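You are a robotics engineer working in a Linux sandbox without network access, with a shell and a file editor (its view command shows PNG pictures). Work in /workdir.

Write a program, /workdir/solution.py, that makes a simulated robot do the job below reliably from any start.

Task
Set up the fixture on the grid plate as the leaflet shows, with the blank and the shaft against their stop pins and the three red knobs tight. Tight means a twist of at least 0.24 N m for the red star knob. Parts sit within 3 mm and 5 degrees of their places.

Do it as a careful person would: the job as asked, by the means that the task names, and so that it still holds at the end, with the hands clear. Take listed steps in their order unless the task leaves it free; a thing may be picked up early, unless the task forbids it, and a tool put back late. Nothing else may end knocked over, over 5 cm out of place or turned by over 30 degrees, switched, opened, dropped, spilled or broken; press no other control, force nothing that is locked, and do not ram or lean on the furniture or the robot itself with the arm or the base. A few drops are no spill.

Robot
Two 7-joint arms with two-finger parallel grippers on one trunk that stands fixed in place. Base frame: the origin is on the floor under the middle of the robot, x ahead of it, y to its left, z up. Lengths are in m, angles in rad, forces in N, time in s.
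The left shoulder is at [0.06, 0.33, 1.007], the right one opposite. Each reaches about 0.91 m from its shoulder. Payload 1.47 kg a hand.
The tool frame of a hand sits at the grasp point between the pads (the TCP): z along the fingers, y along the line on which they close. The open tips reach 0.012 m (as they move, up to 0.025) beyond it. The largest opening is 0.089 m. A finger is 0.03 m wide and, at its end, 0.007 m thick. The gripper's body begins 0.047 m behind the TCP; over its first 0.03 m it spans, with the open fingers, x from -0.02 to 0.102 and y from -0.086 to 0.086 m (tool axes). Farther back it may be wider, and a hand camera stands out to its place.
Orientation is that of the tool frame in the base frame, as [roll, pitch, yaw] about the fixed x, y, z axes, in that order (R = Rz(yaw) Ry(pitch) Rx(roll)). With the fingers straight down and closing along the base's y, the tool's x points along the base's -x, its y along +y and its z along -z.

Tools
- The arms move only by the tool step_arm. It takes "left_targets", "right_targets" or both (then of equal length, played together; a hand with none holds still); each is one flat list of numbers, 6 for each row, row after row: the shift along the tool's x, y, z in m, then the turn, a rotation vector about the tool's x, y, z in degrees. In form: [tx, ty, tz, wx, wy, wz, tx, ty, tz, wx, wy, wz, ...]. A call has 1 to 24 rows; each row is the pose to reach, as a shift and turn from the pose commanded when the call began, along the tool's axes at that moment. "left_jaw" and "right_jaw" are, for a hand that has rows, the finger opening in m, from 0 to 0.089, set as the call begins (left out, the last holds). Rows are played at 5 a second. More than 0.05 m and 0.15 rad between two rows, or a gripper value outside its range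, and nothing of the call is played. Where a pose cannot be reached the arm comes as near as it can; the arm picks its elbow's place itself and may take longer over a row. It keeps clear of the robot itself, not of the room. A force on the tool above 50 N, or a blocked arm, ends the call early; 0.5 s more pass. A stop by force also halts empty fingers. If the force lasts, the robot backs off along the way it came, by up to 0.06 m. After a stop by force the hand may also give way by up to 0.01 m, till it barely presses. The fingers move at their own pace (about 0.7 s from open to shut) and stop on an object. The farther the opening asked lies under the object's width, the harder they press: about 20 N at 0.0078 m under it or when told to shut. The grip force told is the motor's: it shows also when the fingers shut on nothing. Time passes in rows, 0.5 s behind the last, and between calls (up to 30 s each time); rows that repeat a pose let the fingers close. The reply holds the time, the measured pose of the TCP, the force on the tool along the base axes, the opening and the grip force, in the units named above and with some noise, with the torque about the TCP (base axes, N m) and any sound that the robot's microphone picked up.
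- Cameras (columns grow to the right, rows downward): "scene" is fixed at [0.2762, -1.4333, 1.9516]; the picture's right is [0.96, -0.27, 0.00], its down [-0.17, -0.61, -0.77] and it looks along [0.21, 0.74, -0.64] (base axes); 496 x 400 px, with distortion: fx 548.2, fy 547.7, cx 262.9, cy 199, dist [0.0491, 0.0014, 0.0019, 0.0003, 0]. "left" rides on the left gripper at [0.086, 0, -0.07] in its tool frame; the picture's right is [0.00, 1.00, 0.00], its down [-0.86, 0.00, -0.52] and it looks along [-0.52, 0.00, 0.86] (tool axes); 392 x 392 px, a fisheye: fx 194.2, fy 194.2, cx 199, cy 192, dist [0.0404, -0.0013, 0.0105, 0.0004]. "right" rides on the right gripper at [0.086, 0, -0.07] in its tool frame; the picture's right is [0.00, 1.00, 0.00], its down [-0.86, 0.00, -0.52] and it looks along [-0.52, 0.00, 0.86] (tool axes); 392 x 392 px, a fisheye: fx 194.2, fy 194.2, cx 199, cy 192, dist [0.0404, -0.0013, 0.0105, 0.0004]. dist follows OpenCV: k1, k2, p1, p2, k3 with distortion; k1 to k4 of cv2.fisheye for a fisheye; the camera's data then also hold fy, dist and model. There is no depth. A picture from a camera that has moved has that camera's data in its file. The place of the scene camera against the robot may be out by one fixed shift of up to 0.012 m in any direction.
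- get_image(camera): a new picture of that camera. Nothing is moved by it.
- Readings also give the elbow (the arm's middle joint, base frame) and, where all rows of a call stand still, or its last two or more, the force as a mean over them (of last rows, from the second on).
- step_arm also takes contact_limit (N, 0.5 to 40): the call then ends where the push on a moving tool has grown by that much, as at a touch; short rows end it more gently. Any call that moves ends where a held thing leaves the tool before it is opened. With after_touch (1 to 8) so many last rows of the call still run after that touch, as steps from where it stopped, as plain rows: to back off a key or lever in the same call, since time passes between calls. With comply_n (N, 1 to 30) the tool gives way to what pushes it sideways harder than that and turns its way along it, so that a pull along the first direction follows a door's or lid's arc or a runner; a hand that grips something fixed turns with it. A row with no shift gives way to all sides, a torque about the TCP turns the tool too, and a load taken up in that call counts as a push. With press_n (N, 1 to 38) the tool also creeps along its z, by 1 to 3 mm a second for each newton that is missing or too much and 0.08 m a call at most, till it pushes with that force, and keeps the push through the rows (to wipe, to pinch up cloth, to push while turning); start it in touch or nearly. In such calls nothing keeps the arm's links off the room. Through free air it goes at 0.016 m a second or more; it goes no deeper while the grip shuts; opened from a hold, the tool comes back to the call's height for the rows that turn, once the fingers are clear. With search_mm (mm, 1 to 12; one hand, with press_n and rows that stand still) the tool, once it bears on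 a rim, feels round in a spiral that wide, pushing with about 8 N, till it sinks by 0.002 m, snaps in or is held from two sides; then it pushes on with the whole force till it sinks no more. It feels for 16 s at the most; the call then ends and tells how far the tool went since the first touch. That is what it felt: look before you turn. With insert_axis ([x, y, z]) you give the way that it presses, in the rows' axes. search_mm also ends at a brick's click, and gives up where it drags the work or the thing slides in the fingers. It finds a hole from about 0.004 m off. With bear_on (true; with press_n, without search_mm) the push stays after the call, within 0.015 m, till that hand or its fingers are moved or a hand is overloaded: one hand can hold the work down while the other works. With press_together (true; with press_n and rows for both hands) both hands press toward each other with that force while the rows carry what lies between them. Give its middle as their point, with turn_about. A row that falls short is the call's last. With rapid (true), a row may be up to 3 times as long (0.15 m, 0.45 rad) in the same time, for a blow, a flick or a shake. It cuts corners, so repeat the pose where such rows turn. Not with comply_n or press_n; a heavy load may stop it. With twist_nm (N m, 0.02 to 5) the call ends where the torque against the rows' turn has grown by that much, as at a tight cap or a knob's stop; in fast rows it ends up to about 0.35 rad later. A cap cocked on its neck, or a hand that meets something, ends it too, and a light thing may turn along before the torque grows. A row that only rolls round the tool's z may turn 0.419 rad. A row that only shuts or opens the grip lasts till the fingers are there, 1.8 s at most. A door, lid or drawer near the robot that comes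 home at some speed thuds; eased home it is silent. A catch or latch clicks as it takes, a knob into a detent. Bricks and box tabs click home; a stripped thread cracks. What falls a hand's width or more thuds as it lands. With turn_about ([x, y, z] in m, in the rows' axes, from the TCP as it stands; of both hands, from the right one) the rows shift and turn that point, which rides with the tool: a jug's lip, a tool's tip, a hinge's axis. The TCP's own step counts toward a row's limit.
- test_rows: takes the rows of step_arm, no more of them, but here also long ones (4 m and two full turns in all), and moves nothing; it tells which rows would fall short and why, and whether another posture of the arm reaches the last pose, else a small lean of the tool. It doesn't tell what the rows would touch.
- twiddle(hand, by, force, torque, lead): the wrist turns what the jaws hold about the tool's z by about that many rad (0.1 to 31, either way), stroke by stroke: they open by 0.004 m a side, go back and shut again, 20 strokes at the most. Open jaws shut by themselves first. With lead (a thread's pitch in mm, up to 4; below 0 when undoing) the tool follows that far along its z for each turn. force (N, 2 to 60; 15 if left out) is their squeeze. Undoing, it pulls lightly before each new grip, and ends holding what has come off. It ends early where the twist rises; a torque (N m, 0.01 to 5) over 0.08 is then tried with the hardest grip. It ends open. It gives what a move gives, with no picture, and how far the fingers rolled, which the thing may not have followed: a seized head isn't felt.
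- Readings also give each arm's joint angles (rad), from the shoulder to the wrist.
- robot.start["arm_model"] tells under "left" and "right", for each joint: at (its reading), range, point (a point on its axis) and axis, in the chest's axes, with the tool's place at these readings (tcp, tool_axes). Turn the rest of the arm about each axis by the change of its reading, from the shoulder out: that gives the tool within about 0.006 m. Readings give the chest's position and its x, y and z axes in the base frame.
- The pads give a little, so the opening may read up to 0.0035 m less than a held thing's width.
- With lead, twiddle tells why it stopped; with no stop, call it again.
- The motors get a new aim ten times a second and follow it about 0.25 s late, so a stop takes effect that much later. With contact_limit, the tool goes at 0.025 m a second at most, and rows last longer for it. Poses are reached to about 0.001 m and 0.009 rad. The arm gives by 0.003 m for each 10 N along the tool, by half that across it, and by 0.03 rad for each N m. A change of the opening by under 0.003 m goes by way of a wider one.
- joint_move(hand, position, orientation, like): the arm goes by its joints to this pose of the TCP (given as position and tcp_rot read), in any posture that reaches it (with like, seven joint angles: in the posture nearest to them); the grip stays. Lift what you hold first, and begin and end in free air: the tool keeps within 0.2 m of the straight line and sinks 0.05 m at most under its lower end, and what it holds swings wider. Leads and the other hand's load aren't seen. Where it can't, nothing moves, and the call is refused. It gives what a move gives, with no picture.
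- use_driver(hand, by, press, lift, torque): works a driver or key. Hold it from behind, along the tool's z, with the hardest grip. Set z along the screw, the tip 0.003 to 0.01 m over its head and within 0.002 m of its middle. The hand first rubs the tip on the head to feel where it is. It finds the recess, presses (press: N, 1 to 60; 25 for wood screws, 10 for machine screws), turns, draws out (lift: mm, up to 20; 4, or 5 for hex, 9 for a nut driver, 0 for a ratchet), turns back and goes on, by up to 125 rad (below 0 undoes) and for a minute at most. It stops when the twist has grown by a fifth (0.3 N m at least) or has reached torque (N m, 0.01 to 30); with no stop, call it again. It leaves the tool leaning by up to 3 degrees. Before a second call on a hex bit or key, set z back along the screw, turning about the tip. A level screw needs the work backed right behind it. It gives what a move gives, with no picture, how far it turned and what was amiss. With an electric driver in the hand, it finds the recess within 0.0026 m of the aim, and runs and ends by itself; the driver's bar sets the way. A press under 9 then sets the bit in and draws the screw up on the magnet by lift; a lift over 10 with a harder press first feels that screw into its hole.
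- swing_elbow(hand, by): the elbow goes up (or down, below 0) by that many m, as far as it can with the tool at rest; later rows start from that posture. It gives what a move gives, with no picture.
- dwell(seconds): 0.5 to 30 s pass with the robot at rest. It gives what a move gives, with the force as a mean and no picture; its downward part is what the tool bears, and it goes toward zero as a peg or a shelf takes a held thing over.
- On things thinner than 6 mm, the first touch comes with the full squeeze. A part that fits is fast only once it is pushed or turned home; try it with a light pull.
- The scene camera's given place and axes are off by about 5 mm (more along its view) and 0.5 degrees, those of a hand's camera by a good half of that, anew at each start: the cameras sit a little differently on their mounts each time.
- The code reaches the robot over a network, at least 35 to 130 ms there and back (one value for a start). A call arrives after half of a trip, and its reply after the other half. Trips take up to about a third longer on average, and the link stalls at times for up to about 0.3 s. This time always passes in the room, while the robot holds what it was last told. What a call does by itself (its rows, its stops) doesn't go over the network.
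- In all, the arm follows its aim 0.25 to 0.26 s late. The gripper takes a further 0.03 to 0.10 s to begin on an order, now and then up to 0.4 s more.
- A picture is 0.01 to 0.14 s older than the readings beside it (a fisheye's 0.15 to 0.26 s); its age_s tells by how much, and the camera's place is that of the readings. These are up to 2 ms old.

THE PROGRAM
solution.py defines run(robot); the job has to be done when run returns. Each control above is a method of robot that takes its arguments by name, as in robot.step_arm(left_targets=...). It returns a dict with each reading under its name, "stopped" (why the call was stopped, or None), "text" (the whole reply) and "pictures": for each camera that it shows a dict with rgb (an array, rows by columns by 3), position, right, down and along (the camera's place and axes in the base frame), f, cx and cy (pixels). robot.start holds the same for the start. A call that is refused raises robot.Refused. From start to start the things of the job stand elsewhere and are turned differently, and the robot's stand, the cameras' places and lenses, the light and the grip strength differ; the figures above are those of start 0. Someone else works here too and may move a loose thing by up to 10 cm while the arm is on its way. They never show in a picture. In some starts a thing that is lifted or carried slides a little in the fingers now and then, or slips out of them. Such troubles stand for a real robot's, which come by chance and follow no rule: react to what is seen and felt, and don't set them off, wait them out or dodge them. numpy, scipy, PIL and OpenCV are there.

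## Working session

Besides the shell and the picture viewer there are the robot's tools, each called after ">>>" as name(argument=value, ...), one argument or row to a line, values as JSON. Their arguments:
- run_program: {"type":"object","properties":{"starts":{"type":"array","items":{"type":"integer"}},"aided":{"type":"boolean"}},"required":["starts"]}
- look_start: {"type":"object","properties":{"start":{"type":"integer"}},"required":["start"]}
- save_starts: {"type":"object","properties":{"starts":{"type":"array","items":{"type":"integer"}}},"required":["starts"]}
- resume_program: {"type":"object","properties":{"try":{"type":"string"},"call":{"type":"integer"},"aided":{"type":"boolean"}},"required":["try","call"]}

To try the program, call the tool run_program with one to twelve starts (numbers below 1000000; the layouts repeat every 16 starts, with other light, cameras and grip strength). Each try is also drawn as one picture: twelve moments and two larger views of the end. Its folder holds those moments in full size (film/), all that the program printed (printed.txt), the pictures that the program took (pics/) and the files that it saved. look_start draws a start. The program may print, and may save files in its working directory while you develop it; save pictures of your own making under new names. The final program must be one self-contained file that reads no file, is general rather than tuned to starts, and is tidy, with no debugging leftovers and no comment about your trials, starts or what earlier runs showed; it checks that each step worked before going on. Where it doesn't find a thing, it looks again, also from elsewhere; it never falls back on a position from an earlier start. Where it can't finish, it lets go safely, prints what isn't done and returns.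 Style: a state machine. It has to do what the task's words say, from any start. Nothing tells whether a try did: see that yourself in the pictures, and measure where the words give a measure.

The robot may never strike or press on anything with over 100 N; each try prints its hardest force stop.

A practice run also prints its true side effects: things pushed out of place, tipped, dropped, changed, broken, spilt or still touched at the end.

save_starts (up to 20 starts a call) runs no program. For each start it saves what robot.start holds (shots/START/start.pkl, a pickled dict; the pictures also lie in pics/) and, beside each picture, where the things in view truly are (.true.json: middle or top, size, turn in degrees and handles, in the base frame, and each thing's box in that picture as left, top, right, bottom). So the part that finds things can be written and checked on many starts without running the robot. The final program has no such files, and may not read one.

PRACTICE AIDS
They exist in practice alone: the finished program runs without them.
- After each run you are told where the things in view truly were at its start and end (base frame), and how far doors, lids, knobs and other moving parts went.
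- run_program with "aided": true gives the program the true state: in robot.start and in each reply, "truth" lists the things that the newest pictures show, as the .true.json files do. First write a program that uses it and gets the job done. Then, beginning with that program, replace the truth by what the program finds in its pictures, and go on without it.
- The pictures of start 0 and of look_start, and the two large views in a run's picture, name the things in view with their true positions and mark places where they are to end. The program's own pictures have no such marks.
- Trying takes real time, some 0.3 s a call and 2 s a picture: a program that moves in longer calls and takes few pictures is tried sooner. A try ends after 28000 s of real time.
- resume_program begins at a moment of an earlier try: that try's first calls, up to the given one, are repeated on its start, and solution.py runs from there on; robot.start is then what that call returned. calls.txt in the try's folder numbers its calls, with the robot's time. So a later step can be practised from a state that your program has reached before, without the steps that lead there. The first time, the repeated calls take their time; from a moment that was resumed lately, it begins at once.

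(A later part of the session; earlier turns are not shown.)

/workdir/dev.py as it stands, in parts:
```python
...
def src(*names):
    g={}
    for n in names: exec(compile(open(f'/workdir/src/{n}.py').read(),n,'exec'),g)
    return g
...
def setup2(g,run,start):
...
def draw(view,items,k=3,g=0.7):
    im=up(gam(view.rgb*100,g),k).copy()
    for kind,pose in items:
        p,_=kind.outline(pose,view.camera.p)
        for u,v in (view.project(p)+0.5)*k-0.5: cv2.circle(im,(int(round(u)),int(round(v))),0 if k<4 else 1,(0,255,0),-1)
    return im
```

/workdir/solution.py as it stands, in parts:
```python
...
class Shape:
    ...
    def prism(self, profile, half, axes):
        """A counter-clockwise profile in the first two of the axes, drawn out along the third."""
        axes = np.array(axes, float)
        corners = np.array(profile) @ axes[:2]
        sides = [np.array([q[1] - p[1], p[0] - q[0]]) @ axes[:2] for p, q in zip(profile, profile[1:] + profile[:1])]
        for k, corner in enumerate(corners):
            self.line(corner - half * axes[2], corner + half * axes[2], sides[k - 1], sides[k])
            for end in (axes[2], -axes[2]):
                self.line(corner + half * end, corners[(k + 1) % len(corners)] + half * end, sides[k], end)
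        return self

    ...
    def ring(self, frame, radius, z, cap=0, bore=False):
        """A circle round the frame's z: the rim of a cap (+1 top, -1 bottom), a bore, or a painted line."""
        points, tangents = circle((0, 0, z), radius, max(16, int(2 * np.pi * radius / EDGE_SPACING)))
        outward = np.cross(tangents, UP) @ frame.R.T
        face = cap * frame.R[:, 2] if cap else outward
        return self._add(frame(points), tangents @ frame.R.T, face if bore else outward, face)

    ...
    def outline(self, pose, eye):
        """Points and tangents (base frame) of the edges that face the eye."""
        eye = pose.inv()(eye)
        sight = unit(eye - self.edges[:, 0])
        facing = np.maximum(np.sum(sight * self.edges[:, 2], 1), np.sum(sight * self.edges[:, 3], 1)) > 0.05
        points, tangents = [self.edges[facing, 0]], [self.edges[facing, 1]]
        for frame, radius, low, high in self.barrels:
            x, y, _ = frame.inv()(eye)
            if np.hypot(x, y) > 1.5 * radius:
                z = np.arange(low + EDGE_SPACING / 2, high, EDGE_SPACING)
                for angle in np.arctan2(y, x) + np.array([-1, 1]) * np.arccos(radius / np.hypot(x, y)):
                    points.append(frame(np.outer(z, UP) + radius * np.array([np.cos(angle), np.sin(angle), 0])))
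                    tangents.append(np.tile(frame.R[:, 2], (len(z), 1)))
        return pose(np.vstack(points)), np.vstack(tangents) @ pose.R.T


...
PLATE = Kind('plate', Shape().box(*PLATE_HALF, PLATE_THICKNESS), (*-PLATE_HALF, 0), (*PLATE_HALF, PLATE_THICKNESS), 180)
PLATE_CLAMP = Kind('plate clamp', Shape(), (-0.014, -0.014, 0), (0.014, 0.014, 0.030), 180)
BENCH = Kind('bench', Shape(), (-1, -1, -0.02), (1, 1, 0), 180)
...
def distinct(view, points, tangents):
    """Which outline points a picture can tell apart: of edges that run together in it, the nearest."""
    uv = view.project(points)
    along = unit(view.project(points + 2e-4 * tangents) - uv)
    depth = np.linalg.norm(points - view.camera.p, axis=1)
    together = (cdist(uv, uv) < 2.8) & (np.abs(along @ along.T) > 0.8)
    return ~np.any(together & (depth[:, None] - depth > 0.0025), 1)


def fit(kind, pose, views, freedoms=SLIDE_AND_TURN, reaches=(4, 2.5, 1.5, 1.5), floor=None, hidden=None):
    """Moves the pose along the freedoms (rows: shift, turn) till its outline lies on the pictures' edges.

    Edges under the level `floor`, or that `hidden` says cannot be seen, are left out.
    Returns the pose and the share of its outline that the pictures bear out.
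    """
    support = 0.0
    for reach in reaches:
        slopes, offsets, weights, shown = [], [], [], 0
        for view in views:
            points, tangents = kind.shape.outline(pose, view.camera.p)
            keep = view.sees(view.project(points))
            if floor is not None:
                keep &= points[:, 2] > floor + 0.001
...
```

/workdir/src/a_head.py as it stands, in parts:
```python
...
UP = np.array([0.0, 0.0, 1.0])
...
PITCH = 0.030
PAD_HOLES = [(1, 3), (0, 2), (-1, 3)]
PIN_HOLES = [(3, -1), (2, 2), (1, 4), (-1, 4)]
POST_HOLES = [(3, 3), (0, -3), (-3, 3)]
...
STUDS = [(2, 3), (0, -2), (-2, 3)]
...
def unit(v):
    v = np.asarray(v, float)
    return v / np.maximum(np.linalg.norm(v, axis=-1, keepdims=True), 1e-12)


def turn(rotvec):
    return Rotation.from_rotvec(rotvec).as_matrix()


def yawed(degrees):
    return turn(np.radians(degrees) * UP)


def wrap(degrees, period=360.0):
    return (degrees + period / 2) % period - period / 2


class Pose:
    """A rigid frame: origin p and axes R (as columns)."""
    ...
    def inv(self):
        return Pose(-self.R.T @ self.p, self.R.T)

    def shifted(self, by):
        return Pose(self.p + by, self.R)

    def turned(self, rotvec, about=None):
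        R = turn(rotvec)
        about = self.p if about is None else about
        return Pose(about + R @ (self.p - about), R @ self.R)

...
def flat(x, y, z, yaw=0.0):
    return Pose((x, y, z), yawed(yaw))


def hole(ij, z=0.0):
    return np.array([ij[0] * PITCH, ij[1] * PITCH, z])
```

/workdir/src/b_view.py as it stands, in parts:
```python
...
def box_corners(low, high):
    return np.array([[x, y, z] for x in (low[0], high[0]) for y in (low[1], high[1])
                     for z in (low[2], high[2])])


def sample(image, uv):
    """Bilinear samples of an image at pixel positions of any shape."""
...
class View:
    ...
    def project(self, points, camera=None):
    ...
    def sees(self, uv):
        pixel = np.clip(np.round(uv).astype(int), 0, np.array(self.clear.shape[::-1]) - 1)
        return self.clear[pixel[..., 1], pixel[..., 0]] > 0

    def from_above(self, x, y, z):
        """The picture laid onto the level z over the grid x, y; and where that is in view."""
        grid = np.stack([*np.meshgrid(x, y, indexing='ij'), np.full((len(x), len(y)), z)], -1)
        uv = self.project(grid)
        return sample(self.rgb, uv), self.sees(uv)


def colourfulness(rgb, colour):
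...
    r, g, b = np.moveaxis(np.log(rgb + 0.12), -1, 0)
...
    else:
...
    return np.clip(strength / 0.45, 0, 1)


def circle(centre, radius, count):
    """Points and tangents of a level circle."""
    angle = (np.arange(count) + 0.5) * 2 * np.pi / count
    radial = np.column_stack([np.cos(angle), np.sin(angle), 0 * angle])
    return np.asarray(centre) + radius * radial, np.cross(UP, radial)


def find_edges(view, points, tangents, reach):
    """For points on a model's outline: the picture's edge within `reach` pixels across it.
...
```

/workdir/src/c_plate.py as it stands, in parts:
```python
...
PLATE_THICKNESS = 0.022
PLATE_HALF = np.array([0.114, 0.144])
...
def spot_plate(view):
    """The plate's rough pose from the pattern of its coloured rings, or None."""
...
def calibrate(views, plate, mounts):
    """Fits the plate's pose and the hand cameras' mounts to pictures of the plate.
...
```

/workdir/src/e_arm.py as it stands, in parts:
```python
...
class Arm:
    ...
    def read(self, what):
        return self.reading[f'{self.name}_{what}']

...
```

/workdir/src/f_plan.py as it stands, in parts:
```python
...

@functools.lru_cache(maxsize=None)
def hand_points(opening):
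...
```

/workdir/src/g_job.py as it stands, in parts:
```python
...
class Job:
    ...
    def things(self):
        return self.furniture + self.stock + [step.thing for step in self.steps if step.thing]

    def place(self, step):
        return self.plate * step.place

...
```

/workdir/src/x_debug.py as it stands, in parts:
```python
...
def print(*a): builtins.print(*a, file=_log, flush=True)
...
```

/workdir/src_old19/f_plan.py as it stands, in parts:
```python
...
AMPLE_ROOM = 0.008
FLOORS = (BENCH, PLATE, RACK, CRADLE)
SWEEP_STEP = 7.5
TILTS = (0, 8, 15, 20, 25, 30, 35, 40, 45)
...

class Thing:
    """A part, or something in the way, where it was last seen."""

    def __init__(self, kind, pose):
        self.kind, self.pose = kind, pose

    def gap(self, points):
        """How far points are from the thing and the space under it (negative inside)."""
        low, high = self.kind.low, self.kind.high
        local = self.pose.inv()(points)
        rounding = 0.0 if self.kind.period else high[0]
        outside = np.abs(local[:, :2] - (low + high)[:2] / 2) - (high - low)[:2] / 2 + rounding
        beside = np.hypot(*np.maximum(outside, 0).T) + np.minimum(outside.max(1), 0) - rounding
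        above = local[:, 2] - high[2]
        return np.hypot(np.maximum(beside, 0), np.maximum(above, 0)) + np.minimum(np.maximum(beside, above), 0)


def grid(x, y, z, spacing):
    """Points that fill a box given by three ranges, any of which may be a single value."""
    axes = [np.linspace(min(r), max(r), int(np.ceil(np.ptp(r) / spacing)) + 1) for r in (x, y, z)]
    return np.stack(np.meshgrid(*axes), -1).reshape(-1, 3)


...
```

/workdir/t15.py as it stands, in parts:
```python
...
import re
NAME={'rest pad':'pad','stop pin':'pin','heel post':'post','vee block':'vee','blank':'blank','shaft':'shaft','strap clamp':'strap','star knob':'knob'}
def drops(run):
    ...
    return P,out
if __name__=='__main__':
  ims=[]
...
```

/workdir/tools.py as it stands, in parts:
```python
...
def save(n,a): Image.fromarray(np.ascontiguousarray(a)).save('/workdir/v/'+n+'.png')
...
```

View /workdir/v/a.png

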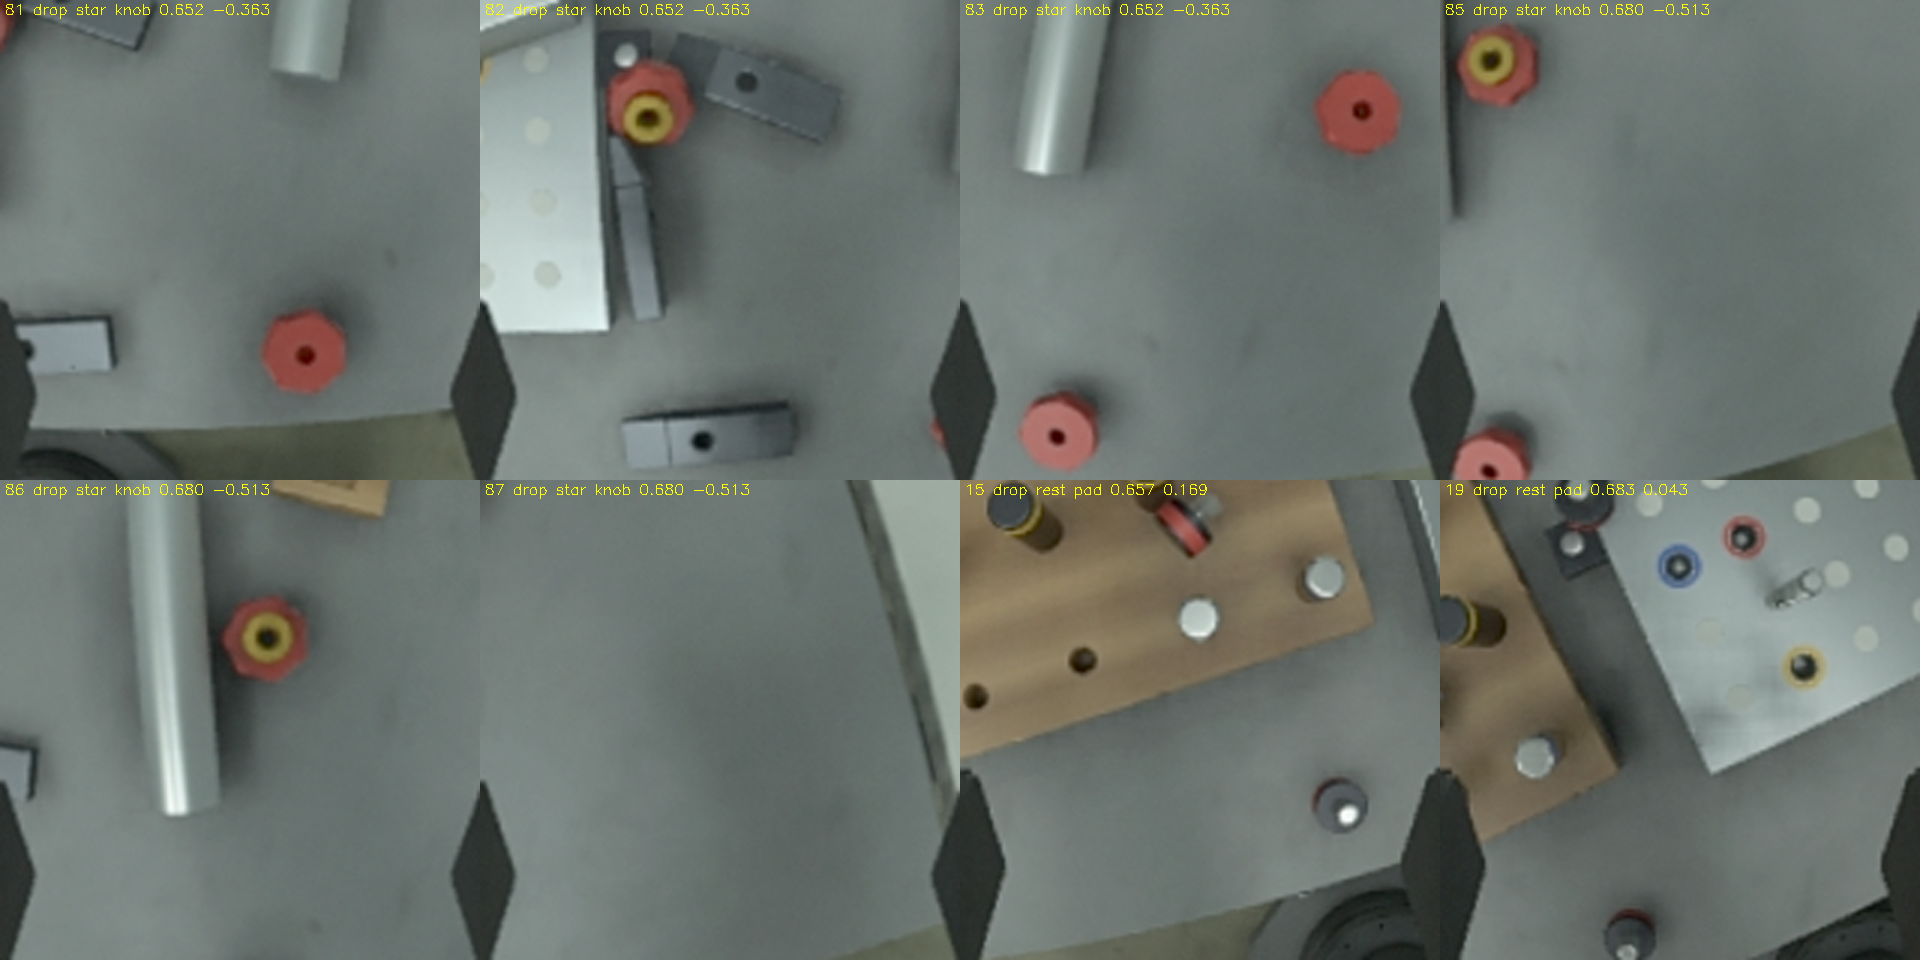

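```bash
cd /workdir && python3 - <<'E'
import re
p='src/b_view.py'; s=open(p).read()
old=s[s.index('def colourfulness'):s.index('def circle')]
new='''def colourfulness(rgb, colour):
    """How strongly balanced pixels show a colour, from 0 to 1."""
    r, g, b = np.moveaxis(np.log(rgb + 0.12), -1, 0)
    tint = np.abs(r - g) + np.abs(g - b)
    if colour == 'red':
        strength = (r - np.maximum(g, b)) - np.maximum(g - b - 0.1, 0)
    elif colour == 'blue':
        strength = b - np.maximum(r, g)
    elif colour == 'yellow':
        strength = np.minimum(r, g) - b - np.maximum(r - g - 0.15, 0) - 0.1
    elif colour == 'black':
        strength = np.minimum(1.3 * (0.1 - g), 1.0 - 2 * tint)
    else:
        strength = np.minimum(0.9 - 2.5 * tint, 0.6 + g)
    return np.clip(strength / 0.45, 0, 1)


'''
s=s.replace(old,new); open(p,'w').write(s)
E
cat > src/d_parts.py <<'E'


# ---------------------------------------------------------------- the parts

PEG_LENGTH, PEG_RADIUS = 0.012, 0.005
STUD_HEIGHT, STUD_RADIUS = 0.068, 0.004
CLAMP_LEVEL = 0.048
RACK_THICKNESS = 0.020
EDGE_SPACING = 0.002
X, Y = np.eye(3)[:2]


def grid(x, y, z, spacing):
    """Points that fill a box given by three ranges, any of which may be a single value."""
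    axes = [np.linspace(min(r), max(r), int(np.ceil(np.ptp(r) / spacing)) + 1) for r in (x, y, z)]
    return np.stack(np.meshgrid(*axes), -1).reshape(-1, 3)


class Shape:
    """A rigid thing as it shows in pictures: edges (each between two faces), round barrels, and paint."""

    def __init__(self):
        self.edges = np.zeros((0, 4, 3))
        self.barrels, self.paints = [], []
        self.eave = None

    def _add(self, points, tangents, face_a, face_b):
        rows = np.stack(np.broadcast_arrays(points, tangents, face_a, face_b), 1)
        self.edges = np.vstack([self.edges, rows])
        return self

    def line(self, a, b, face_a, face_b):
        a, b = np.asarray(a, float), np.asarray(b, float)
        count = max(2, int(np.linalg.norm(b - a) / EDGE_SPACING))
        share = (np.arange(count)[:, None] + 0.5) / count
        return self._add(a + share * (b - a), unit(b - a), unit(face_a), unit(face_b))

    def prism(self, profile, half, axes):
        """A counter-clockwise profile in the first two of the axes, drawn out along the third."""
        axes = np.array(axes, float)
        corners = np.array(profile) @ axes[:2]
        sides = [np.array([q[1] - p[1], p[0] - q[0]]) @ axes[:2] for p, q in zip(profile, profile[1:] + profile[:1])]
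        for k, corner in enumerate(corners):
            self.line(corner - half * axes[2], corner + half * axes[2], sides[k - 1], sides[k])
            for end in (axes[2], -axes[2]):
                self.line(corner + half * end, corners[(k + 1) % len(corners)] + half * end, sides[k], end)
        return self

    def box(self, half_x, half_y, height):
        return self.prism([(-half_x, 0), (half_x, 0), (half_x, height), (-half_x, height)], half_y, [X, UP, Y])

    def ring(self, radius, z, cap=0, bore=False, frame=Pose()):
        """A circle round the frame's z: the rim of a cap (+1 top, -1 bottom), a bore, or a painted line."""
        points, tangents = circle((0, 0, z), radius, max(16, int(2 * np.pi * radius / EDGE_SPACING)))
        outward = np.cross(tangents, UP) @ frame.R.T
        face = cap * frame.R[:, 2] if cap else outward
        return self._add(frame(points), tangents @ frame.R.T, face if bore else outward, face)

    def cylinder(self, radius, low, high, frame=Pose(), top=True):
        self.barrels.append((frame, radius, low, high))
        self.ring(radius, low, cap=-1, frame=frame)
        return self.ring(radius, high, cap=1, frame=frame) if top else self

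    def overhang(self, z, half_x, half_y):
        """The underside of the body, which hides from above what stands out below it."""
        self.eave = (z, half_x, half_y)
        return self

    def paint(self, colour, points, normals=None):
        """Points that show in a colour: on a face with these normals, or, without any, from all sides."""
        self.paints.append((colour, points, None if normals is None else np.broadcast_to(normals, points.shape)))
        return self

    def paint_band(self, colour, radius, z):
        points, tangents = circle((0, 0, z), radius, 24)
        return self.paint(colour, points, np.cross(tangents, UP))

    def paint_cap(self, colour, radius, z, cap):
        return self.paint(colour, circle((0, 0, z), radius, 16)[0], cap * UP)

    def _exposed(self, points, eye):
        if self.eave is None or eye[2] <= self.eave[0]:
            return np.ones(len(points), bool)
        z, *half = self.eave
        crossing = points + (eye - points) * ((z - points[:, [2]]) / (eye[2] - points[:, [2]] + 1e-9))
        return (points[:, 2] > z - 1e-6) | (np.sum((crossing[:, :2] / half) ** 2, 1) > 1.1)

    def outline(self, pose, eye):
        """Points and tangents (base frame) of the edges that face the eye."""
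        eye = pose.inv()(eye)
        sight = unit(eye - self.edges[:, 0])
        facing = np.maximum(np.sum(sight * self.edges[:, 2], 1), np.sum(sight * self.edges[:, 3], 1)) > 0.05
        points, tangents = [self.edges[facing, 0]], [self.edges[facing, 1]]
        for frame, radius, low, high in self.barrels:
            x, y, _ = frame.inv()(eye)
            if np.hypot(x, y) > 1.5 * radius:
                z = np.arange(low + EDGE_SPACING / 2, high, EDGE_SPACING)
                for angle in np.arctan2(y, x) + np.array([-1, 1]) * np.arccos(radius / np.hypot(x, y)):
                    points.append(frame(np.outer(z, UP) + radius * np.array([np.cos(angle), np.sin(angle), 0])))
                    tangents.append(np.tile(frame.R[:, 2], (len(z), 1)))
        points, tangents = np.vstack(points), np.vstack(tangents)
        keep = self._exposed(points, eye)
        return pose(points[keep]), tangents[keep] @ pose.R.T

    def patches(self, pose, eye):
        """The painted points (base frame) that face the eye: (colour, points)."""
        eye = pose.inv()(eye)
        for colour, points, normals in self.paints:
            keep = self._exposed(points, eye)
            if normals is not None:
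                keep &= np.sum(unit(eye - points) * normals, 1) > 0.45
            if keep.any():
                yield colour, pose(points[keep])


class Kind:
    """A kind of part, lying one way. Its origin is in the middle of the face that it stands on.

    low and high bound its body; period is the turn about z after which it looks the same (0: any).
    """

    def __init__(self, name, shape, low, high, period, pegs=(), frame=Pose(), upright=None):
        self.name, self.shape, self.period, self.frame = name, shape, period, frame
        self.low, self.high = np.array(low), np.array(high)
        self.middle = (self.low + self.high)[2] / 2
        self.pegs = [np.array(peg, float) for peg in pegs]
        for peg in self.pegs:
            shape.cylinder(PEG_RADIUS, -PEG_LENGTH, 0, Pose(peg), top=False).overhang(0, *self.high[:2])
        self.points = frame(shape.edges[:, 0])
        self.upright, self.fallen = upright or self, []

    def may_fall(self, *ways, middle=None):
        """Adds ways to lie: (side that is down, side ahead, period).

        The side ahead is the one to roll it onto next, on the way to standing upright.
        """
        self.middle = middle or self.middle
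        for down, ahead, period in ways:
            R = np.array([ahead, np.cross(ahead, down), -down])
            middle, points = R @ (self.middle * UP), self.points @ R.T
            frame = Pose(-np.r_[middle[:2], points[:, 2].min()], R)
            points = frame(self.points)
            fallen = Kind(self.name, self.shape, points.min(0), points.max(0), period, frame=frame, upright=self)
            fallen.middle = frame(self.middle * UP)[2]
            self.fallen.append(fallen)
        return self

    def outline(self, pose, eye):
        return self.shape.outline(pose * self.frame, eye)

    def patches(self, pose, eye):
        return self.shape.patches(pose * self.frame, eye)


ON_SIDE, ON_HEAD = (X, -UP, 360), (UP, X, 0)


def banded(name, radius, height, metal, colour, band):
    shape = Shape().cylinder(radius, 0, height - 0.0015, top=False).ring(radius - 0.0003, height - 0.0015, cap=1)
    shape.ring(radius, band[0]).ring(radius, band[1]).paint_band(colour, radius, np.mean(band))
    shape.paint_cap(metal, 0.5 * radius, height, 1).paint_cap(metal, 0.8 * radius, 0, -1)
    if band[0] > 0.010:
        shape.paint_band(metal, radius, band[0] / 2)
    kind = Kind(name, shape, (-radius, -radius, 0), (radius, radius, height), 0, [(0, 0, 0)])
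    return kind.may_fall(ON_SIDE, ON_HEAD)


PAD = banded('rest pad', 0.012, 0.012, 'black', 'red', (0.003, 0.009))
PIN = banded('stop pin', 0.008, 0.028, 'grey', 'blue', (0.0208, 0.025))
POST = banded('heel post', 0.009, 0.048, 'black', 'yellow', (0.036, 0.043))
VEE = Kind('vee block',
           Shape().prism([(-0.038, 0), (0.038, 0), (0.038, 0.0275), (0.016, 0.0275), (0, 0.012), (-0.016, 0.0275),
                          (-0.038, 0.0275)], 0.010, [Y, UP, X])
           .paint('black', grid((-0.007, 0.007), (-0.034, 0.034), (0.004, 0.009), 0.005)),
           (-0.010, -0.038, 0), (0.010, 0.038, 0.028), 180, [(0, -PITCH, 0), (0, PITCH, 0)]
           ).may_fall(ON_SIDE, (UP, X, 180), (Y, -UP, 360))
BLANK = Kind('blank', Shape().box(0.050, 0.028, 0.036).paint('grey', grid((-0.046, 0.046), (-0.024, 0.024), (0.018,), 0.008)),
             (-0.050, -0.028, 0), (0.050, 0.028, 0.036), 180).may_fall((Y, X, 180), (X, -UP, 180))
SHAFT = Kind('shaft', Shape().cylinder(0.015, -0.070, 0.070, Pose(0.015 * UP, turn(np.pi / 2 * Y)))
             .paint('grey', grid((-0.066, 0.066), (-0.008, 0.008), (0.015,), 0.008)),
             (-0.070, -0.015, 0), (0.070, 0.015, 0.030), 180)
STRAP = Kind('strap clamp',
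             Shape().prism([(-0.040, 0), (0.036, 0), (0.036, 0.005), (0.016, 0.012), (-0.040, 0.012)], 0.012, [X, UP, Y])
             .ring(0.004, 0.012, cap=1, bore=True).ring(0.004, 0, cap=-1, bore=True)
             .paint('grey', grid((-0.036, 0.032), (-0.008, 0.008), (0.003,), 0.016))
             .paint_cap('black', 0.0015, 0.012, 1).paint_cap('black', 0.0015, 0, -1),
             (-0.040, -0.012, 0), (0.036, 0.012, 0.012), 360
             ).may_fall((UP, -X, 360), (-X, -UP, 360), (Y, -X, 360), (-Y, -X, 360))
KNOB = Kind('star knob',
            Shape().cylinder(0.0172, 0.008, 0.021).cylinder(0.009, 0, 0.008, top=False).overhang(0.008, 0.017, 0.017)
            .ring(0.004, 0.022, cap=1, bore=True).ring(0.004, 0, cap=-1, bore=True)
            .paint_band('red', 0.016, 0.015).paint_cap('red', 0.007, 0.022, 1).paint_cap('red', 0.013, 0.008, -1)
            .paint_band('yellow', 0.009, 0.003).paint_cap('yellow', 0.0065, 0, -1),
            (-0.018, -0.018, 0), (0.018, 0.018, 0.022), 0).may_fall(ON_SIDE, ON_HEAD, middle=0.015)


def block(name, half_x, half_y, height):
    return Kind(name, Shape().box(half_x, half_y, height), (-half_x, -half_y, 0), (half_x, half_y, height), 180)


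RACK = block('rack', 0.082, 0.1237, RACK_THICKNESS)
CRADLE = block('cradle', 0.080, 0.025, 0.012)
PLATE = block('plate', *PLATE_HALF, PLATE_THICKNESS)
PLATE_CLAMP = block('plate clamp', 0.014, 0.014, 0.030)
BENCH = Kind('bench', Shape(), (-1, -1, -0.02), (1, 1, 0), 180)
STUD = Kind('stud', Shape(), (-STUD_RADIUS, -STUD_RADIUS, 0), (STUD_RADIUS, STUD_RADIUS, STUD_HEIGHT), 0)
FLOORS = (BENCH, PLATE, RACK, CRADLE)
RACK_SLOTS = ([(PAD, (-0.0582, y)) for y in (0.102, 0.051, 0.0)] + [(PIN, (-0.0582, y)) for y in (-0.051, -0.102)]
              + [(PIN, (0.0, y)) for y in (0.102, 0.051)] + [(POST, (0.0, y)) for y in (0.0, -0.051, -0.102)]
              + [(VEE, (0.0595, y)) for y in (0.060, -0.060)])


class Thing:
    """A part, or something in the way, where it was last seen."""

    def __init__(self, kind, pose):
        self.kind, self.pose = kind, pose
        self.centre = pose(kind.middle * UP)
        self.corners = pose(box_corners(kind.low, kind.high))
        self.top = self.corners[:, 2].max()

    def gap(self, points):
        """How far points are from the thing and the space under it (negative inside)."""
        low, high = self.kind.low, self.kind.high
        local = self.pose.inv()(points)
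        rounding = 0.0 if self.kind.period else high[0]
        outside = np.abs(local[:, :2] - (low + high)[:2] / 2) - (high - low)[:2] / 2 + rounding
        beside = np.hypot(*np.maximum(outside, 0).T) + np.minimum(outside.max(1), 0) - rounding
        above = local[:, 2] - high[2]
        return np.hypot(np.maximum(beside, 0), np.maximum(above, 0)) + np.minimum(np.maximum(beside, above), 0)


# ---------------------------------------------------------------- finding parts in pictures

SLIDE = np.eye(6)[[0, 1]]
SLIDE_AND_TURN = np.eye(6)[[0, 1, 5]]
ALL_WAYS = np.eye(6)


def distinct(view, points, tangents):
    """Which outline points a picture can tell apart: of edges that run together in it, the nearest."""
    uv = view.project(points)
    along = unit(view.project(points + 2e-4 * tangents) - uv)
    depth = np.linalg.norm(points - view.camera.p, axis=1)
    together = (cdist(uv, uv) < 2.8) & (np.abs(along @ along.T) > 0.8)
    return ~np.any(together & (depth[:, None] - depth > 0.0025), 1)


def fit(kind, pose, views, freedoms=None, reaches=(4, 2.5, 1.5, 1.5), floor=-np.inf):
    """Moves the pose along the freedoms (rows: shift, turn) till its outline lies on the pictures' edges.

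    Edges under the level `floor` are left out. Returns the pose and the share of its outline that
    the pictures bear out.
    """
    if freedoms is None:
        freedoms = SLIDE_AND_TURN if kind.period else SLIDE
    support = 0.0
    for reach in reaches:
        slopes, offsets, weights, shown = [], [], [], 0
        for view in views:
            points, tangents = kind.outline(pose, view.camera.p)
            keep = view.sees(view.project(points)) & (points[:, 2] > floor + 0.001)
            points, tangents = points[keep], tangents[keep]
            if not len(points):
                continue
            keep = distinct(view, points, tangents)
            points, tangents = points[keep], tangents[keep]
            found, across, weight = find_edges(view, points, tangents, reach)
            uv = view.project(points)
            moved = [points + 1e-4 * (f[:3] + np.cross(f[3:], points - pose.p)) for f in freedoms]
            slopes.append(np.column_stack([np.sum((view.project(m) - uv) * across, 1) / 1e-4 for m in moved]))
            offsets.append(np.sum((found - uv) * across, 1))
            weights.append(weight)
            shown += len(points)
        if shown < 12:
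            return pose, 0.0
        slopes, offsets, weights = np.vstack(slopes), np.concatenate(offsets), np.concatenate(weights)
        stiffness = np.diag([0.3 / 0.003 ** 2 if np.any(f[:3]) else 0.3 / 0.1 ** 2 for f in freedoms])
        step = np.zeros(len(freedoms))
        for _ in range(6):
            w = weights / (1 + ((offsets - slopes @ step) / (reach / 3)) ** 2)
            step = np.linalg.solve((slopes.T * w) @ slopes + stiffness, (slopes.T * w) @ offsets)
        twist = step @ freedoms
        pose = pose.turned(twist[3:]).shifted(twist[:3])
        support = np.sum(weights * (np.abs(offsets - slopes @ step) < 1.0)) / shown
    return pose, support


def likeness(kind, pose, views):
    """How well the pictures show a kind's colours at a pose, from 0 to 1; each colour counts alike."""
    shares = {}
    for view in views:
        for colour, points in kind.patches(pose, view.camera.p):
            uv = view.project(points)
            shares.setdefault(colour, []).extend(colourfulness(sample(view.rgb, uv[view.sees(uv)]), colour))
    means = [np.mean(values) for values in shares.values() if len(values) > 2]
    return np.mean(means) if means else 0.0


class Chart:
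    """Some pictures laid onto one level: their edges, with the direction as a doubled angle, and their colours."""

    CELL = 0.0015

    def __init__(self, views, level, low, high, colours):
        self.x, self.y = (np.arange(a, b, self.CELL) for a, b in zip(low, high))
        total, count = 0, 0
        for view in views:
            rgb, seen = view.from_above(self.x, self.y, level)
            soft = cv2.GaussianBlur(np.sqrt(rgb + 0.05), (0, 0), 0.7)
            dx, dy = (cv2.Sobel(soft, cv2.CV_32F, *order) / 8 for order in ((0, 1), (1, 0)))
            xx, xy, yy = (np.mean(a * b, -1) for a, b in ((dx, dx), (dx, dy), (dy, dy)))
            edges = np.dstack([xx - yy, 2 * xy]) / (xx + yy + 0.012 ** 2)[..., None]
            seen = cv2.erode(seen.astype(np.uint8), np.ones((5, 5), np.uint8))[..., None]
            total = total + np.dstack([edges, *(colourfulness(rgb, colour) for colour in colours)]) * seen
            count = count + seen
        self.layers = cv2.split((total / np.maximum(count, 1)).astype(np.float32))

    def match(self, layer, points, weights):
        """For each place of the chart, the weighted mean of a layer at points relative to that place."""
        size = int(np.abs(points[:, :2]).max() / self.CELL) + 2
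        kernel = np.zeros((2 * size + 1, 2 * size + 1), np.float32)
        np.add.at(kernel, tuple((np.round(points[:, :2] / self.CELL).astype(int) + size).T), weights / len(points))
        return cv2.filter2D(self.layers[layer], -1, kernel, borderType=cv2.BORDER_CONSTANT)


def hunt(kind, level, views, low, high, count):
    """The likeliest poses of a kind that stands on a level within a rectangle: (score, pose)."""
    points, tangents = kind.outline(Pose(), 5 * UP)
    keep = (np.abs(tangents[:, 2]) < 0.8) & (points[:, 2] > np.median(points[:, 2]) - 0.009)
    points, tangents = points[keep], tangents[keep]
    patches = list(kind.patches(Pose(), 5 * UP))
    margin = np.abs(points[:, :2]).max()
    chart = Chart(views, level + np.median(points[:, 2]), np.array(low[:2]) - margin, np.array(high[:2]) + margin,
                  [colour for colour, _ in patches])
    x, y = np.meshgrid(chart.x, chart.y, indexing='ij')
    best, best_yaw = np.full(x.shape, -1.0), np.zeros(x.shape)
    for yaw in np.arange(0, kind.period or 1, np.clip(np.degrees(0.0035 / margin), 2, 10)):
        R = yawed(yaw).T
        tx, ty = unit((tangents @ R)[:, :2]).T
        score = chart.match(0, points @ R, ty * ty - tx * tx) + chart.match(1, points @ R, -2 * tx * ty)
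        if patches:
            paint = np.mean([chart.match(2 + k, spots @ R, 1.0) for k, (_, spots) in enumerate(patches)], 0)
            score = 0.65 * score + 0.35 * paint
        best_yaw[score > best] = yaw
        best = np.maximum(best, score)
    best[(x < low[0]) | (x > high[0]) | (y < low[1]) | (y > high[1])] = -1
    found = []
    while len(found) < count and best.max() > 0:
        at = np.unravel_index(best.argmax(), best.shape)
        found.append((best[at], flat(x[at], y[at], level, best_yaw[at])))
        best[np.hypot(x - x[at], y - y[at]) < 0.012] = -1
    return found


def misfit(thing, things):
    """How far a thing would hang in the air or reach into other things."""
    points = thing.pose(thing.kind.points)
    body = points[(thing.pose * thing.kind.frame).inv()(points)[:, 2] > -1e-6]
    hanging = min(other.gap(points).min() for other in things)
    sunk = -min(other.gap(body).min() for other in things if other.kind not in (VEE, CRADLE))
    return max(hanging, sunk, 0.0)


def seek(kind, views, low, high, things, tries=14):
    """Where else than among the known things a part of a kind may be within a rectangle, and how it lies.

    Returns (merit, Thing), best first.
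    """
    def is_known(thing):
        return any(other.gap(thing.centre[None])[0] < (0.002 if other.kind.upright is kind else -0.002)
                   for other in things if other.kind not in FLOORS + (STUD, VEE) or other.kind is kind)

    guesses = []
    for floor in (thing for thing in things if thing.kind in FLOORS + (BLANK,)):
        a, b = np.maximum(low[:2], floor.corners.min(0)[:2] - 0.01), np.minimum(high[:2], floor.corners.max(0)[:2] + 0.01)
        rests = [(way, floor.top) for way in [kind] + kind.fallen]
        if kind.pegs:
            rests = rests[floor.kind not in (PLATE, RACK):] + [(kind, floor.top + PEG_LENGTH)]
        for way, level in rests if np.all(a < b) else []:
            guesses += [(score, Thing(way, pose)) for score, pose in hunt(way, level, views, a, b, 8)]
    guesses = sorted(((score - 10 * min(misfit(thing, things), 0.01), thing) for score, thing in guesses if not is_known(thing)),
                     key=lambda guess: -guess[0])
    found = []
    for _, guess in guesses[:tries]:
        way = guess.kind
        turns = [guess.pose.turned(np.radians(yaw) * UP) for yaw in ((0, -2, 2) if way.period else (0,))]
        level = max((fit(way, pose, views) for pose in turns), key=lambda fitted: fitted[1])
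        leaning = fit(way, level[0], views, ALL_WAYS, (5, 4, 3, 2.5, 1.5, 1.5))
        for (pose, support), doubt in ((level, 0.0), (leaning, 0.05)):
            thing = Thing(way, pose)
            doubt += np.clip(misfit(thing, things) - 0.003, 0, 0.006) * 40
            if not is_known(thing):
                found.append((0.6 * support + 0.4 * likeness(way, pose, views) - doubt, thing))
                thing.note = (support, likeness(way, pose, views), doubt)  #D
    return sorted(found, key=lambda item: -item[0])
E
python3 - <<'E'
p='/workdir/src/f_plan.py'; s=open(p).read()
a=s.index('class Thing:'); b=s.index('@functools.lru_cache')
s=s[:a]+s[b:]; s=s.replace("FLOORS = (BENCH, PLATE, RACK, CRADLE)\n","")
open(p,'w').write(s)
p='/workdir/dev.py'; s=open(p).read()
s=s.replace("kind.shape.outline(pose,view.camera.p)","kind.outline(pose,view.camera.p)")
open(p,'w').write(s)
E
cat > t18.py <<'E'
from dev import *
from t15 import drops
import time
g=src('a_head','b_view','c_plate','d_parts'); globals().update(g)
K={k.name:k for k in (PAD,PIN,POST,VEE,BLANK,SHAFT,STRAP,KNOB)}
def world(run):
    P,nom,view=setup2(g,run,0)
    views={'right':[view(i) for i in range(4)],'left':[view(i) for i in range(4,8)]}
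    plate,m,_=calibrate(views,spot_plate(views['right'][0]),nom)
    bench=plate.p[2]-PLATE_THICKNESS
    rv=[view(8,m),view(9,m)]
    rack=fit(RACK,hunt(RACK,bench,rv,(0.45,0.05),(0.9,0.55),1)[0][1],rv)[0]; rack=flat(*rack.p,wrap(rack.yaw,180))
    F=[Thing(BENCH,flat(*plate.p[:2],bench)),Thing(PLATE,plate.shifted(-PLATE_THICKNESS*UP)),Thing(RACK,rack)]
    F+=[Thing(PLATE_CLAMP,plate*flat(0,s*0.16,-PLATE_THICKNESS)) for s in (-1,1)]+[Thing(STUD,plate*Pose(hole(ij))) for ij in STUDS]
    return P,(lambda i:view(i,m)),plate,rack,F
if __name__=='__main__':
  ims=[]
  for run in sys.argv[1:]:
    P,view,plate,rack,F=world(run); _,D=drops(run)
    known=[Thing(k,rack*flat(*xy,RACK_THICKNESS)) for k,xy in RACK_SLOTS]; last=10
    H={PAD:PAD_HOLES,PIN:PIN_HOLES,POST:POST_HOLES}
    for i,name,c,new in D:
        kind=K[name]
        # bookkeeping from the log: remove picked slots, add placed
        L=open(f'runs/{run}/log.txt').read(); L=L[:L.index(f'pic {i} ')]
        import re
        stock=list(known); placed=[]
        plans=re.findall(r'== plan (.*)\nplan \S+ \S+ \S+ \[(.*?)\] \S+ \[(.*?)\]((?:.|\n)*?)(?=== plan|\Z)',L)
        for nm,a,b,rest in plans:
            a=np.array(a.split(),float); b=np.array(b.split(),float)
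            stock=[t for t in stock if np.linalg.norm(t.pose.p-a)>0.005]; placed=[t for t in placed if np.linalg.norm(t.pose.p-a)>0.005]
            if 'placed' in rest: placed.append(Thing(K[nm],Pose(b)))
        if not kind.pegs:
            fs=re.findall(r'found (.*?) \[(.*?)\] (\S+)',L); picked=[np.array(a.split(),float) for _,a,_,_ in plans]
            for nm,a,yaw in fs:
                a=np.array(a.split(),float)
                if min(np.linalg.norm(a-q) for q in picked)>0.005: stock.append(Thing(K[nm],flat(*a[:2],0.74+0.008*(nm=='shaft'),float(yaw))))
        lost=globals().setdefault('lost'+run,[])
        V=[view(i+k) for k in range(3)]
        t0=time.time(); R=seek(kind,V,c-0.13,c+0.13,F+stock+placed+lost); dt=time.time()-t0
        m,t=R[0]
        other=[(m2,t2) for m2,t2 in R if np.linalg.norm(t2.centre-t.centre)>0.015]
        alt=[(m2,t2) for m2,t2 in R if np.linalg.norm(t2.centre-t.centre)<=0.015 and t2.kind is not t.kind]
        way=([kind]+kind.fallen).index(t.kind)
        print(run[-2:],i,name[:9],f'way{way} m{m:.2f}',np.round(t.note,2),np.round(t.centre[:2]-c,3),f'z{t.pose.p[2]:.3f} tilt{t.pose.tilt:.0f} alt {alt[0][0] if alt else 0:.2f} other {other[0][0] if other else 0:.2f} {dt:.0f}s',[(np.round(np.array(q['centre'][:2])-c,3).tolist(),q.get('tilt',0)) for q in new])
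        if m>0.55: lost.append(t)
        row=[]
        for v in V[1:]:
            u=np.clip(v.project(t.centre).astype(int),50,342); im=draw(v,[(t.kind,t.pose)],k=2)[2*u[1]-100:2*u[1]+100,2*u[0]-100:2*u[0]+100].copy(); row.append(im)
        im=np.hstack(row); cv2.putText(im,f'{run[-2:]} {i} {name} w{way} {m:.2f}',(2,12),0,0.45,(255,255,0),1); ims.append(im)
  ims+=[ims[0]*0]*(-len(ims)%4)
  save('a',np.vstack([np.hstack(ims[k:k+4]) for k in range(0,len(ims),4)]))
E
python3 t18.py 020_start27 020_start28 020_start30
```

```text
27 11 rest pad way0 m0.87 [0.79 1.   0.  ] [ 0.001 -0.   ] z0.772 tilt0 alt 0.00 other 0.77 1s [([0.001, -0.001], 0)]
27 15 rest pad way1 m0.87 [0.78 1.   0.  ] [-0.008  0.024] z0.760 tilt0 alt 0.00 other 0.73 1s [([-0.006, 0.018], 90)]
27 19 rest pad way0 m0.89 [0.82 1.   0.  ] [ 0. -0.] z0.772 tilt0 alt 0.62 other 0.75 1s [([0.019, 0.107], 90), ([0.001, 0.0], 0)]
27 23 stop pin way1 m0.83 [0.76 0.95 0.  ] [-0.033 -0.012] z0.740 tilt0 alt 0.00 other 0.60 2s [([-0.027, -0.012], 90)]
27 33 stop pin way0 m0.48 [0.32 0.75 0.01] [-0.025  0.025] z0.760 tilt0 alt 0.00 other 0.41 2s [([-0.056, 0.007], 90), ([-0.027, 0.024], 90)]
27 40 heel post way0 m0.95 [0.92 0.99 0.  ] [-0.002  0.004] z0.774 tilt0 alt 0.62 other 0.48 2s [([-0.001, 0.003], 0)]
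27 44 heel post way0 m0.95 [0.92 1.   0.  ] [-0.001 -0.004] z0.772 tilt0 alt 0.00 other 0.59 2s [([0.0, -0.004], 0)]
27 48 vee block way2 m0.87 [0.84 0.92 0.  ] [0.016 0.11 ] z0.760 tilt0 alt 0.72 other 0.58 5s [([0.016, 0.11], 180)]
27 57 shaft way0 m0.70 [0.99 1.   0.29] [-0.008  0.004] z0.752 tilt1 alt 0.00 other 0.68 2s [([-0.007, 0.004], 1)]
27 61 blank way0 m0.97 [0.95 0.99 0.  ] [ 0.006 -0.016] z0.740 tilt0 alt 0.00 other 0.71 3s [([0.007, -0.016], 0)]
27 65 strap cla way1 m0.73 [0.72 0.74 0.  ] [-0.022  0.008] z0.762 tilt0 alt 0.00 other 0.63 7s [([-0.022, 0.006], 0)]
27 69 strap cla way1 m0.81 [0.84 0.89 0.05] [0.    0.071] z0.769 tilt12 alt 0.00 other 0.63 7s []
27 73 strap cla way4 m0.67 [0.45 0.99 0.  ] [-0.043  0.12 ] z0.740 tilt0 alt 0.64 other 0.65 6s [([0.0, -0.001], 0)]
27 77 star knob way0 m0.96 [0.94 1.   0.  ] [-0.002  0.001] z0.740 tilt0 alt 0.51 other 0.38 1s []
27 81 star knob way2 m0.86 [0.84 0.88 0.  ] [-0.074  0.023] z0.762 tilt0 alt 0.57 other 0.56 2s []
27 85 star knob way2 m0.91 [0.89 0.93 0.  ] [0.006 0.044] z0.762 tilt0 alt 0.51 other 0.54 2s []
28 11 rest pad way1 m0.91 [0.85 1.   0.  ] [0.005 0.011] z0.740 tilt0 alt 0.00 other 0.60 1s [([0.005, 0.005], 90)]
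28 18 rest pad way0 m0.89 [0.91 1.   0.05] [0.001 0.   ] z0.776 tilt10 alt 0.48 other 0.82 1s [([0.0, 0.0], 0)]
28 25 stop pin way2 m0.37 [0.44 1.   0.29] [ 0.059 -0.11 ] z0.740 tilt17 alt 0.00 other 0.36 2s [([-0.03, 0.008], 90)]
28 29 stop pin way1 m0.85 [0.76 1.   0.  ] [-0.024 -0.062] z0.762 tilt0 alt 0.00 other 0.81 2s [([0.017, 0.026], 90)]
28 33 stop pin way1 m0.82 [0.74 0.94 0.  ] [0.07  0.017] z0.740 tilt0 alt 0.00 other 0.40 2s [([0.002, 0.011], 90)]
28 40 heel post way1 m0.74 [0.63 0.91 0.  ] [-0.059  0.004] z0.740 tilt0 alt 0.52 other 0.65 2s [([-0.053, 0.002], 90)]
28 44 heel post way1 m0.86 [0.8  0.95 0.  ] [ 0.007 -0.036] z0.762 tilt0 alt 0.00 other 0.48 2s [([0.005, -0.027], 90)]
28 48 vee block way1 m0.75 [0.9 1.  0.2] [-0.012 -0.042] z0.762 tilt0 alt 0.00 other 0.62 4s [([-0.018, -0.043], 90)]
28 52 vee block way0 m0.87 [0.79 1.   0.  ] [-0.001 -0.002] z0.774 tilt0 alt 0.66 other 0.63 4s [([-0.001, -0.001], 0)]
28 60 shaft way0 m0.98 [0.97 1.   0.  ] [-0.129 -0.089] z0.740 tilt0 alt 0.00 other 0.75 2s [([-0.129, -0.088], 8)]
28 64 blank way0 m0.89 [0.83 1.   0.  ] [-0.001 -0.01 ] z0.740 tilt0 alt 0.00 other 0.66 3s [([0.0, -0.01], 0)]
28 68 strap cla way4 m0.56 [0.32 0.91 0.  ] [-0.113  0.05 ] z0.762 tilt0 alt 0.49 other 0.55 7s [([0.189, -0.003], 180)]
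28 72 strap cla way1 m0.81 [0.9  0.68 0.  ] [-0.007  0.002] z0.762 tilt0 alt 0.00 other 0.54 6s [([-0.008, 0.001], 180)]
30 11 rest pad way1 m0.76 [0.59 1.   0.  ] [-0.024  0.033] z0.760 tilt0 alt 0.00 other 0.70 1s [([-0.064, 0.192], 0), ([-0.02, 0.027], 90)]
30 15 rest pad way2 m0.82 [0.74 0.95 0.  ] [-0.112 -0.037] z0.740 tilt0 alt 0.57 other 0.71 1s [([-0.111, -0.037], 180)]
30 19 rest pad way2 m0.71 [0.9  0.93 0.2 ] [0.048 0.021] z0.763 tilt1 alt 0.57 other 0.59 1s [([0.048, 0.021], 180)]
30 23 stop pin way0 m0.96 [0.93 1.   0.  ] [-0.002 -0.003] z0.760 tilt0 alt 0.74 other 0.57 2s []
30 33 stop pin way1 m0.87 [0.79 1.   0.  ] [-0.032  0.031] z0.760 tilt0 alt 0.00 other 0.54 1s [([-0.028, 0.026], 90)]
30 37 heel post way0 m0.90 [0.84 1.   0.  ] [ 0.004 -0.003] z0.772 tilt0 alt 0.00 other 0.46 2s [([0.003, -0.003], 0)]
30 41 heel post way0 m0.96 [0.98 0.95 0.  ] [ 0.001 -0.001] z0.774 tilt0 alt 0.55 other 0.37 2s [([0.001, -0.001], 0)]
30 45 heel post way1 m0.79 [0.66 0.98 0.  ] [0.034 0.043] z0.760 tilt0 alt 0.00 other 0.44 2s [([0.033, 0.037], 90)]
30 49 vee block way1 m0.78 [0.72 0.99 0.05] [0.044 0.024] z0.761 tilt31 alt 0.00 other 0.58 5s [([0.039, 0.023], 107)]
30 53 vee block way0 m0.69 [0.8  0.89 0.15] [ 0.005 -0.011] z0.763 tilt22 alt 0.58 other 0.41 5s [([0.003, -0.009], 23)]
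30 61 shaft way0 m0.95 [0.92 1.   0.  ] [-0.015 -0.01 ] z0.740 tilt0 alt 0.00 other 0.84 3s [([-0.015, -0.01], 154)]
30 65 blank way0 m0.92 [0.86 1.   0.  ] [-0.001 -0.002] z0.762 tilt0 alt 0.50 other 0.73 3s [([-0.001, -0.003], 0)]
30 69 strap cla way4 m0.82 [0.88 0.72 0.  ] [-0.008  0.003] z0.740 tilt0 alt 0.00 other 0.58 6s [([-0.01, 0.002], 90)]
30 73 strap cla way3 m0.63 [0.72 0.5  0.  ] [-0.013 -0.109] z0.740 tilt0 alt 0.60 other 0.61 6s []
30 77 strap cla way1 m0.81 [0.77 0.86 0.  ] [-0.044  0.023] z0.740 tilt0 alt 0.77 other 0.56 6s [([-0.044, 0.02], 180)]
30 81 star knob way1 m0.42 [0.58 0.79 0.24] [0.049 0.123] z0.740 tilt0 alt 0.34 other 0.18 1s []
30 85 star knob way2 m0.92 [0.92 0.92 0.  ] [0.039 0.072] z0.740 tilt0 alt 0.64 other 0.54 1s []
30 89 star knob way0 m0.30 [0.2  0.44 0.  ] [0.026 0.005] z0.762 tilt0 alt 0.00 other 0.28 2s []
```

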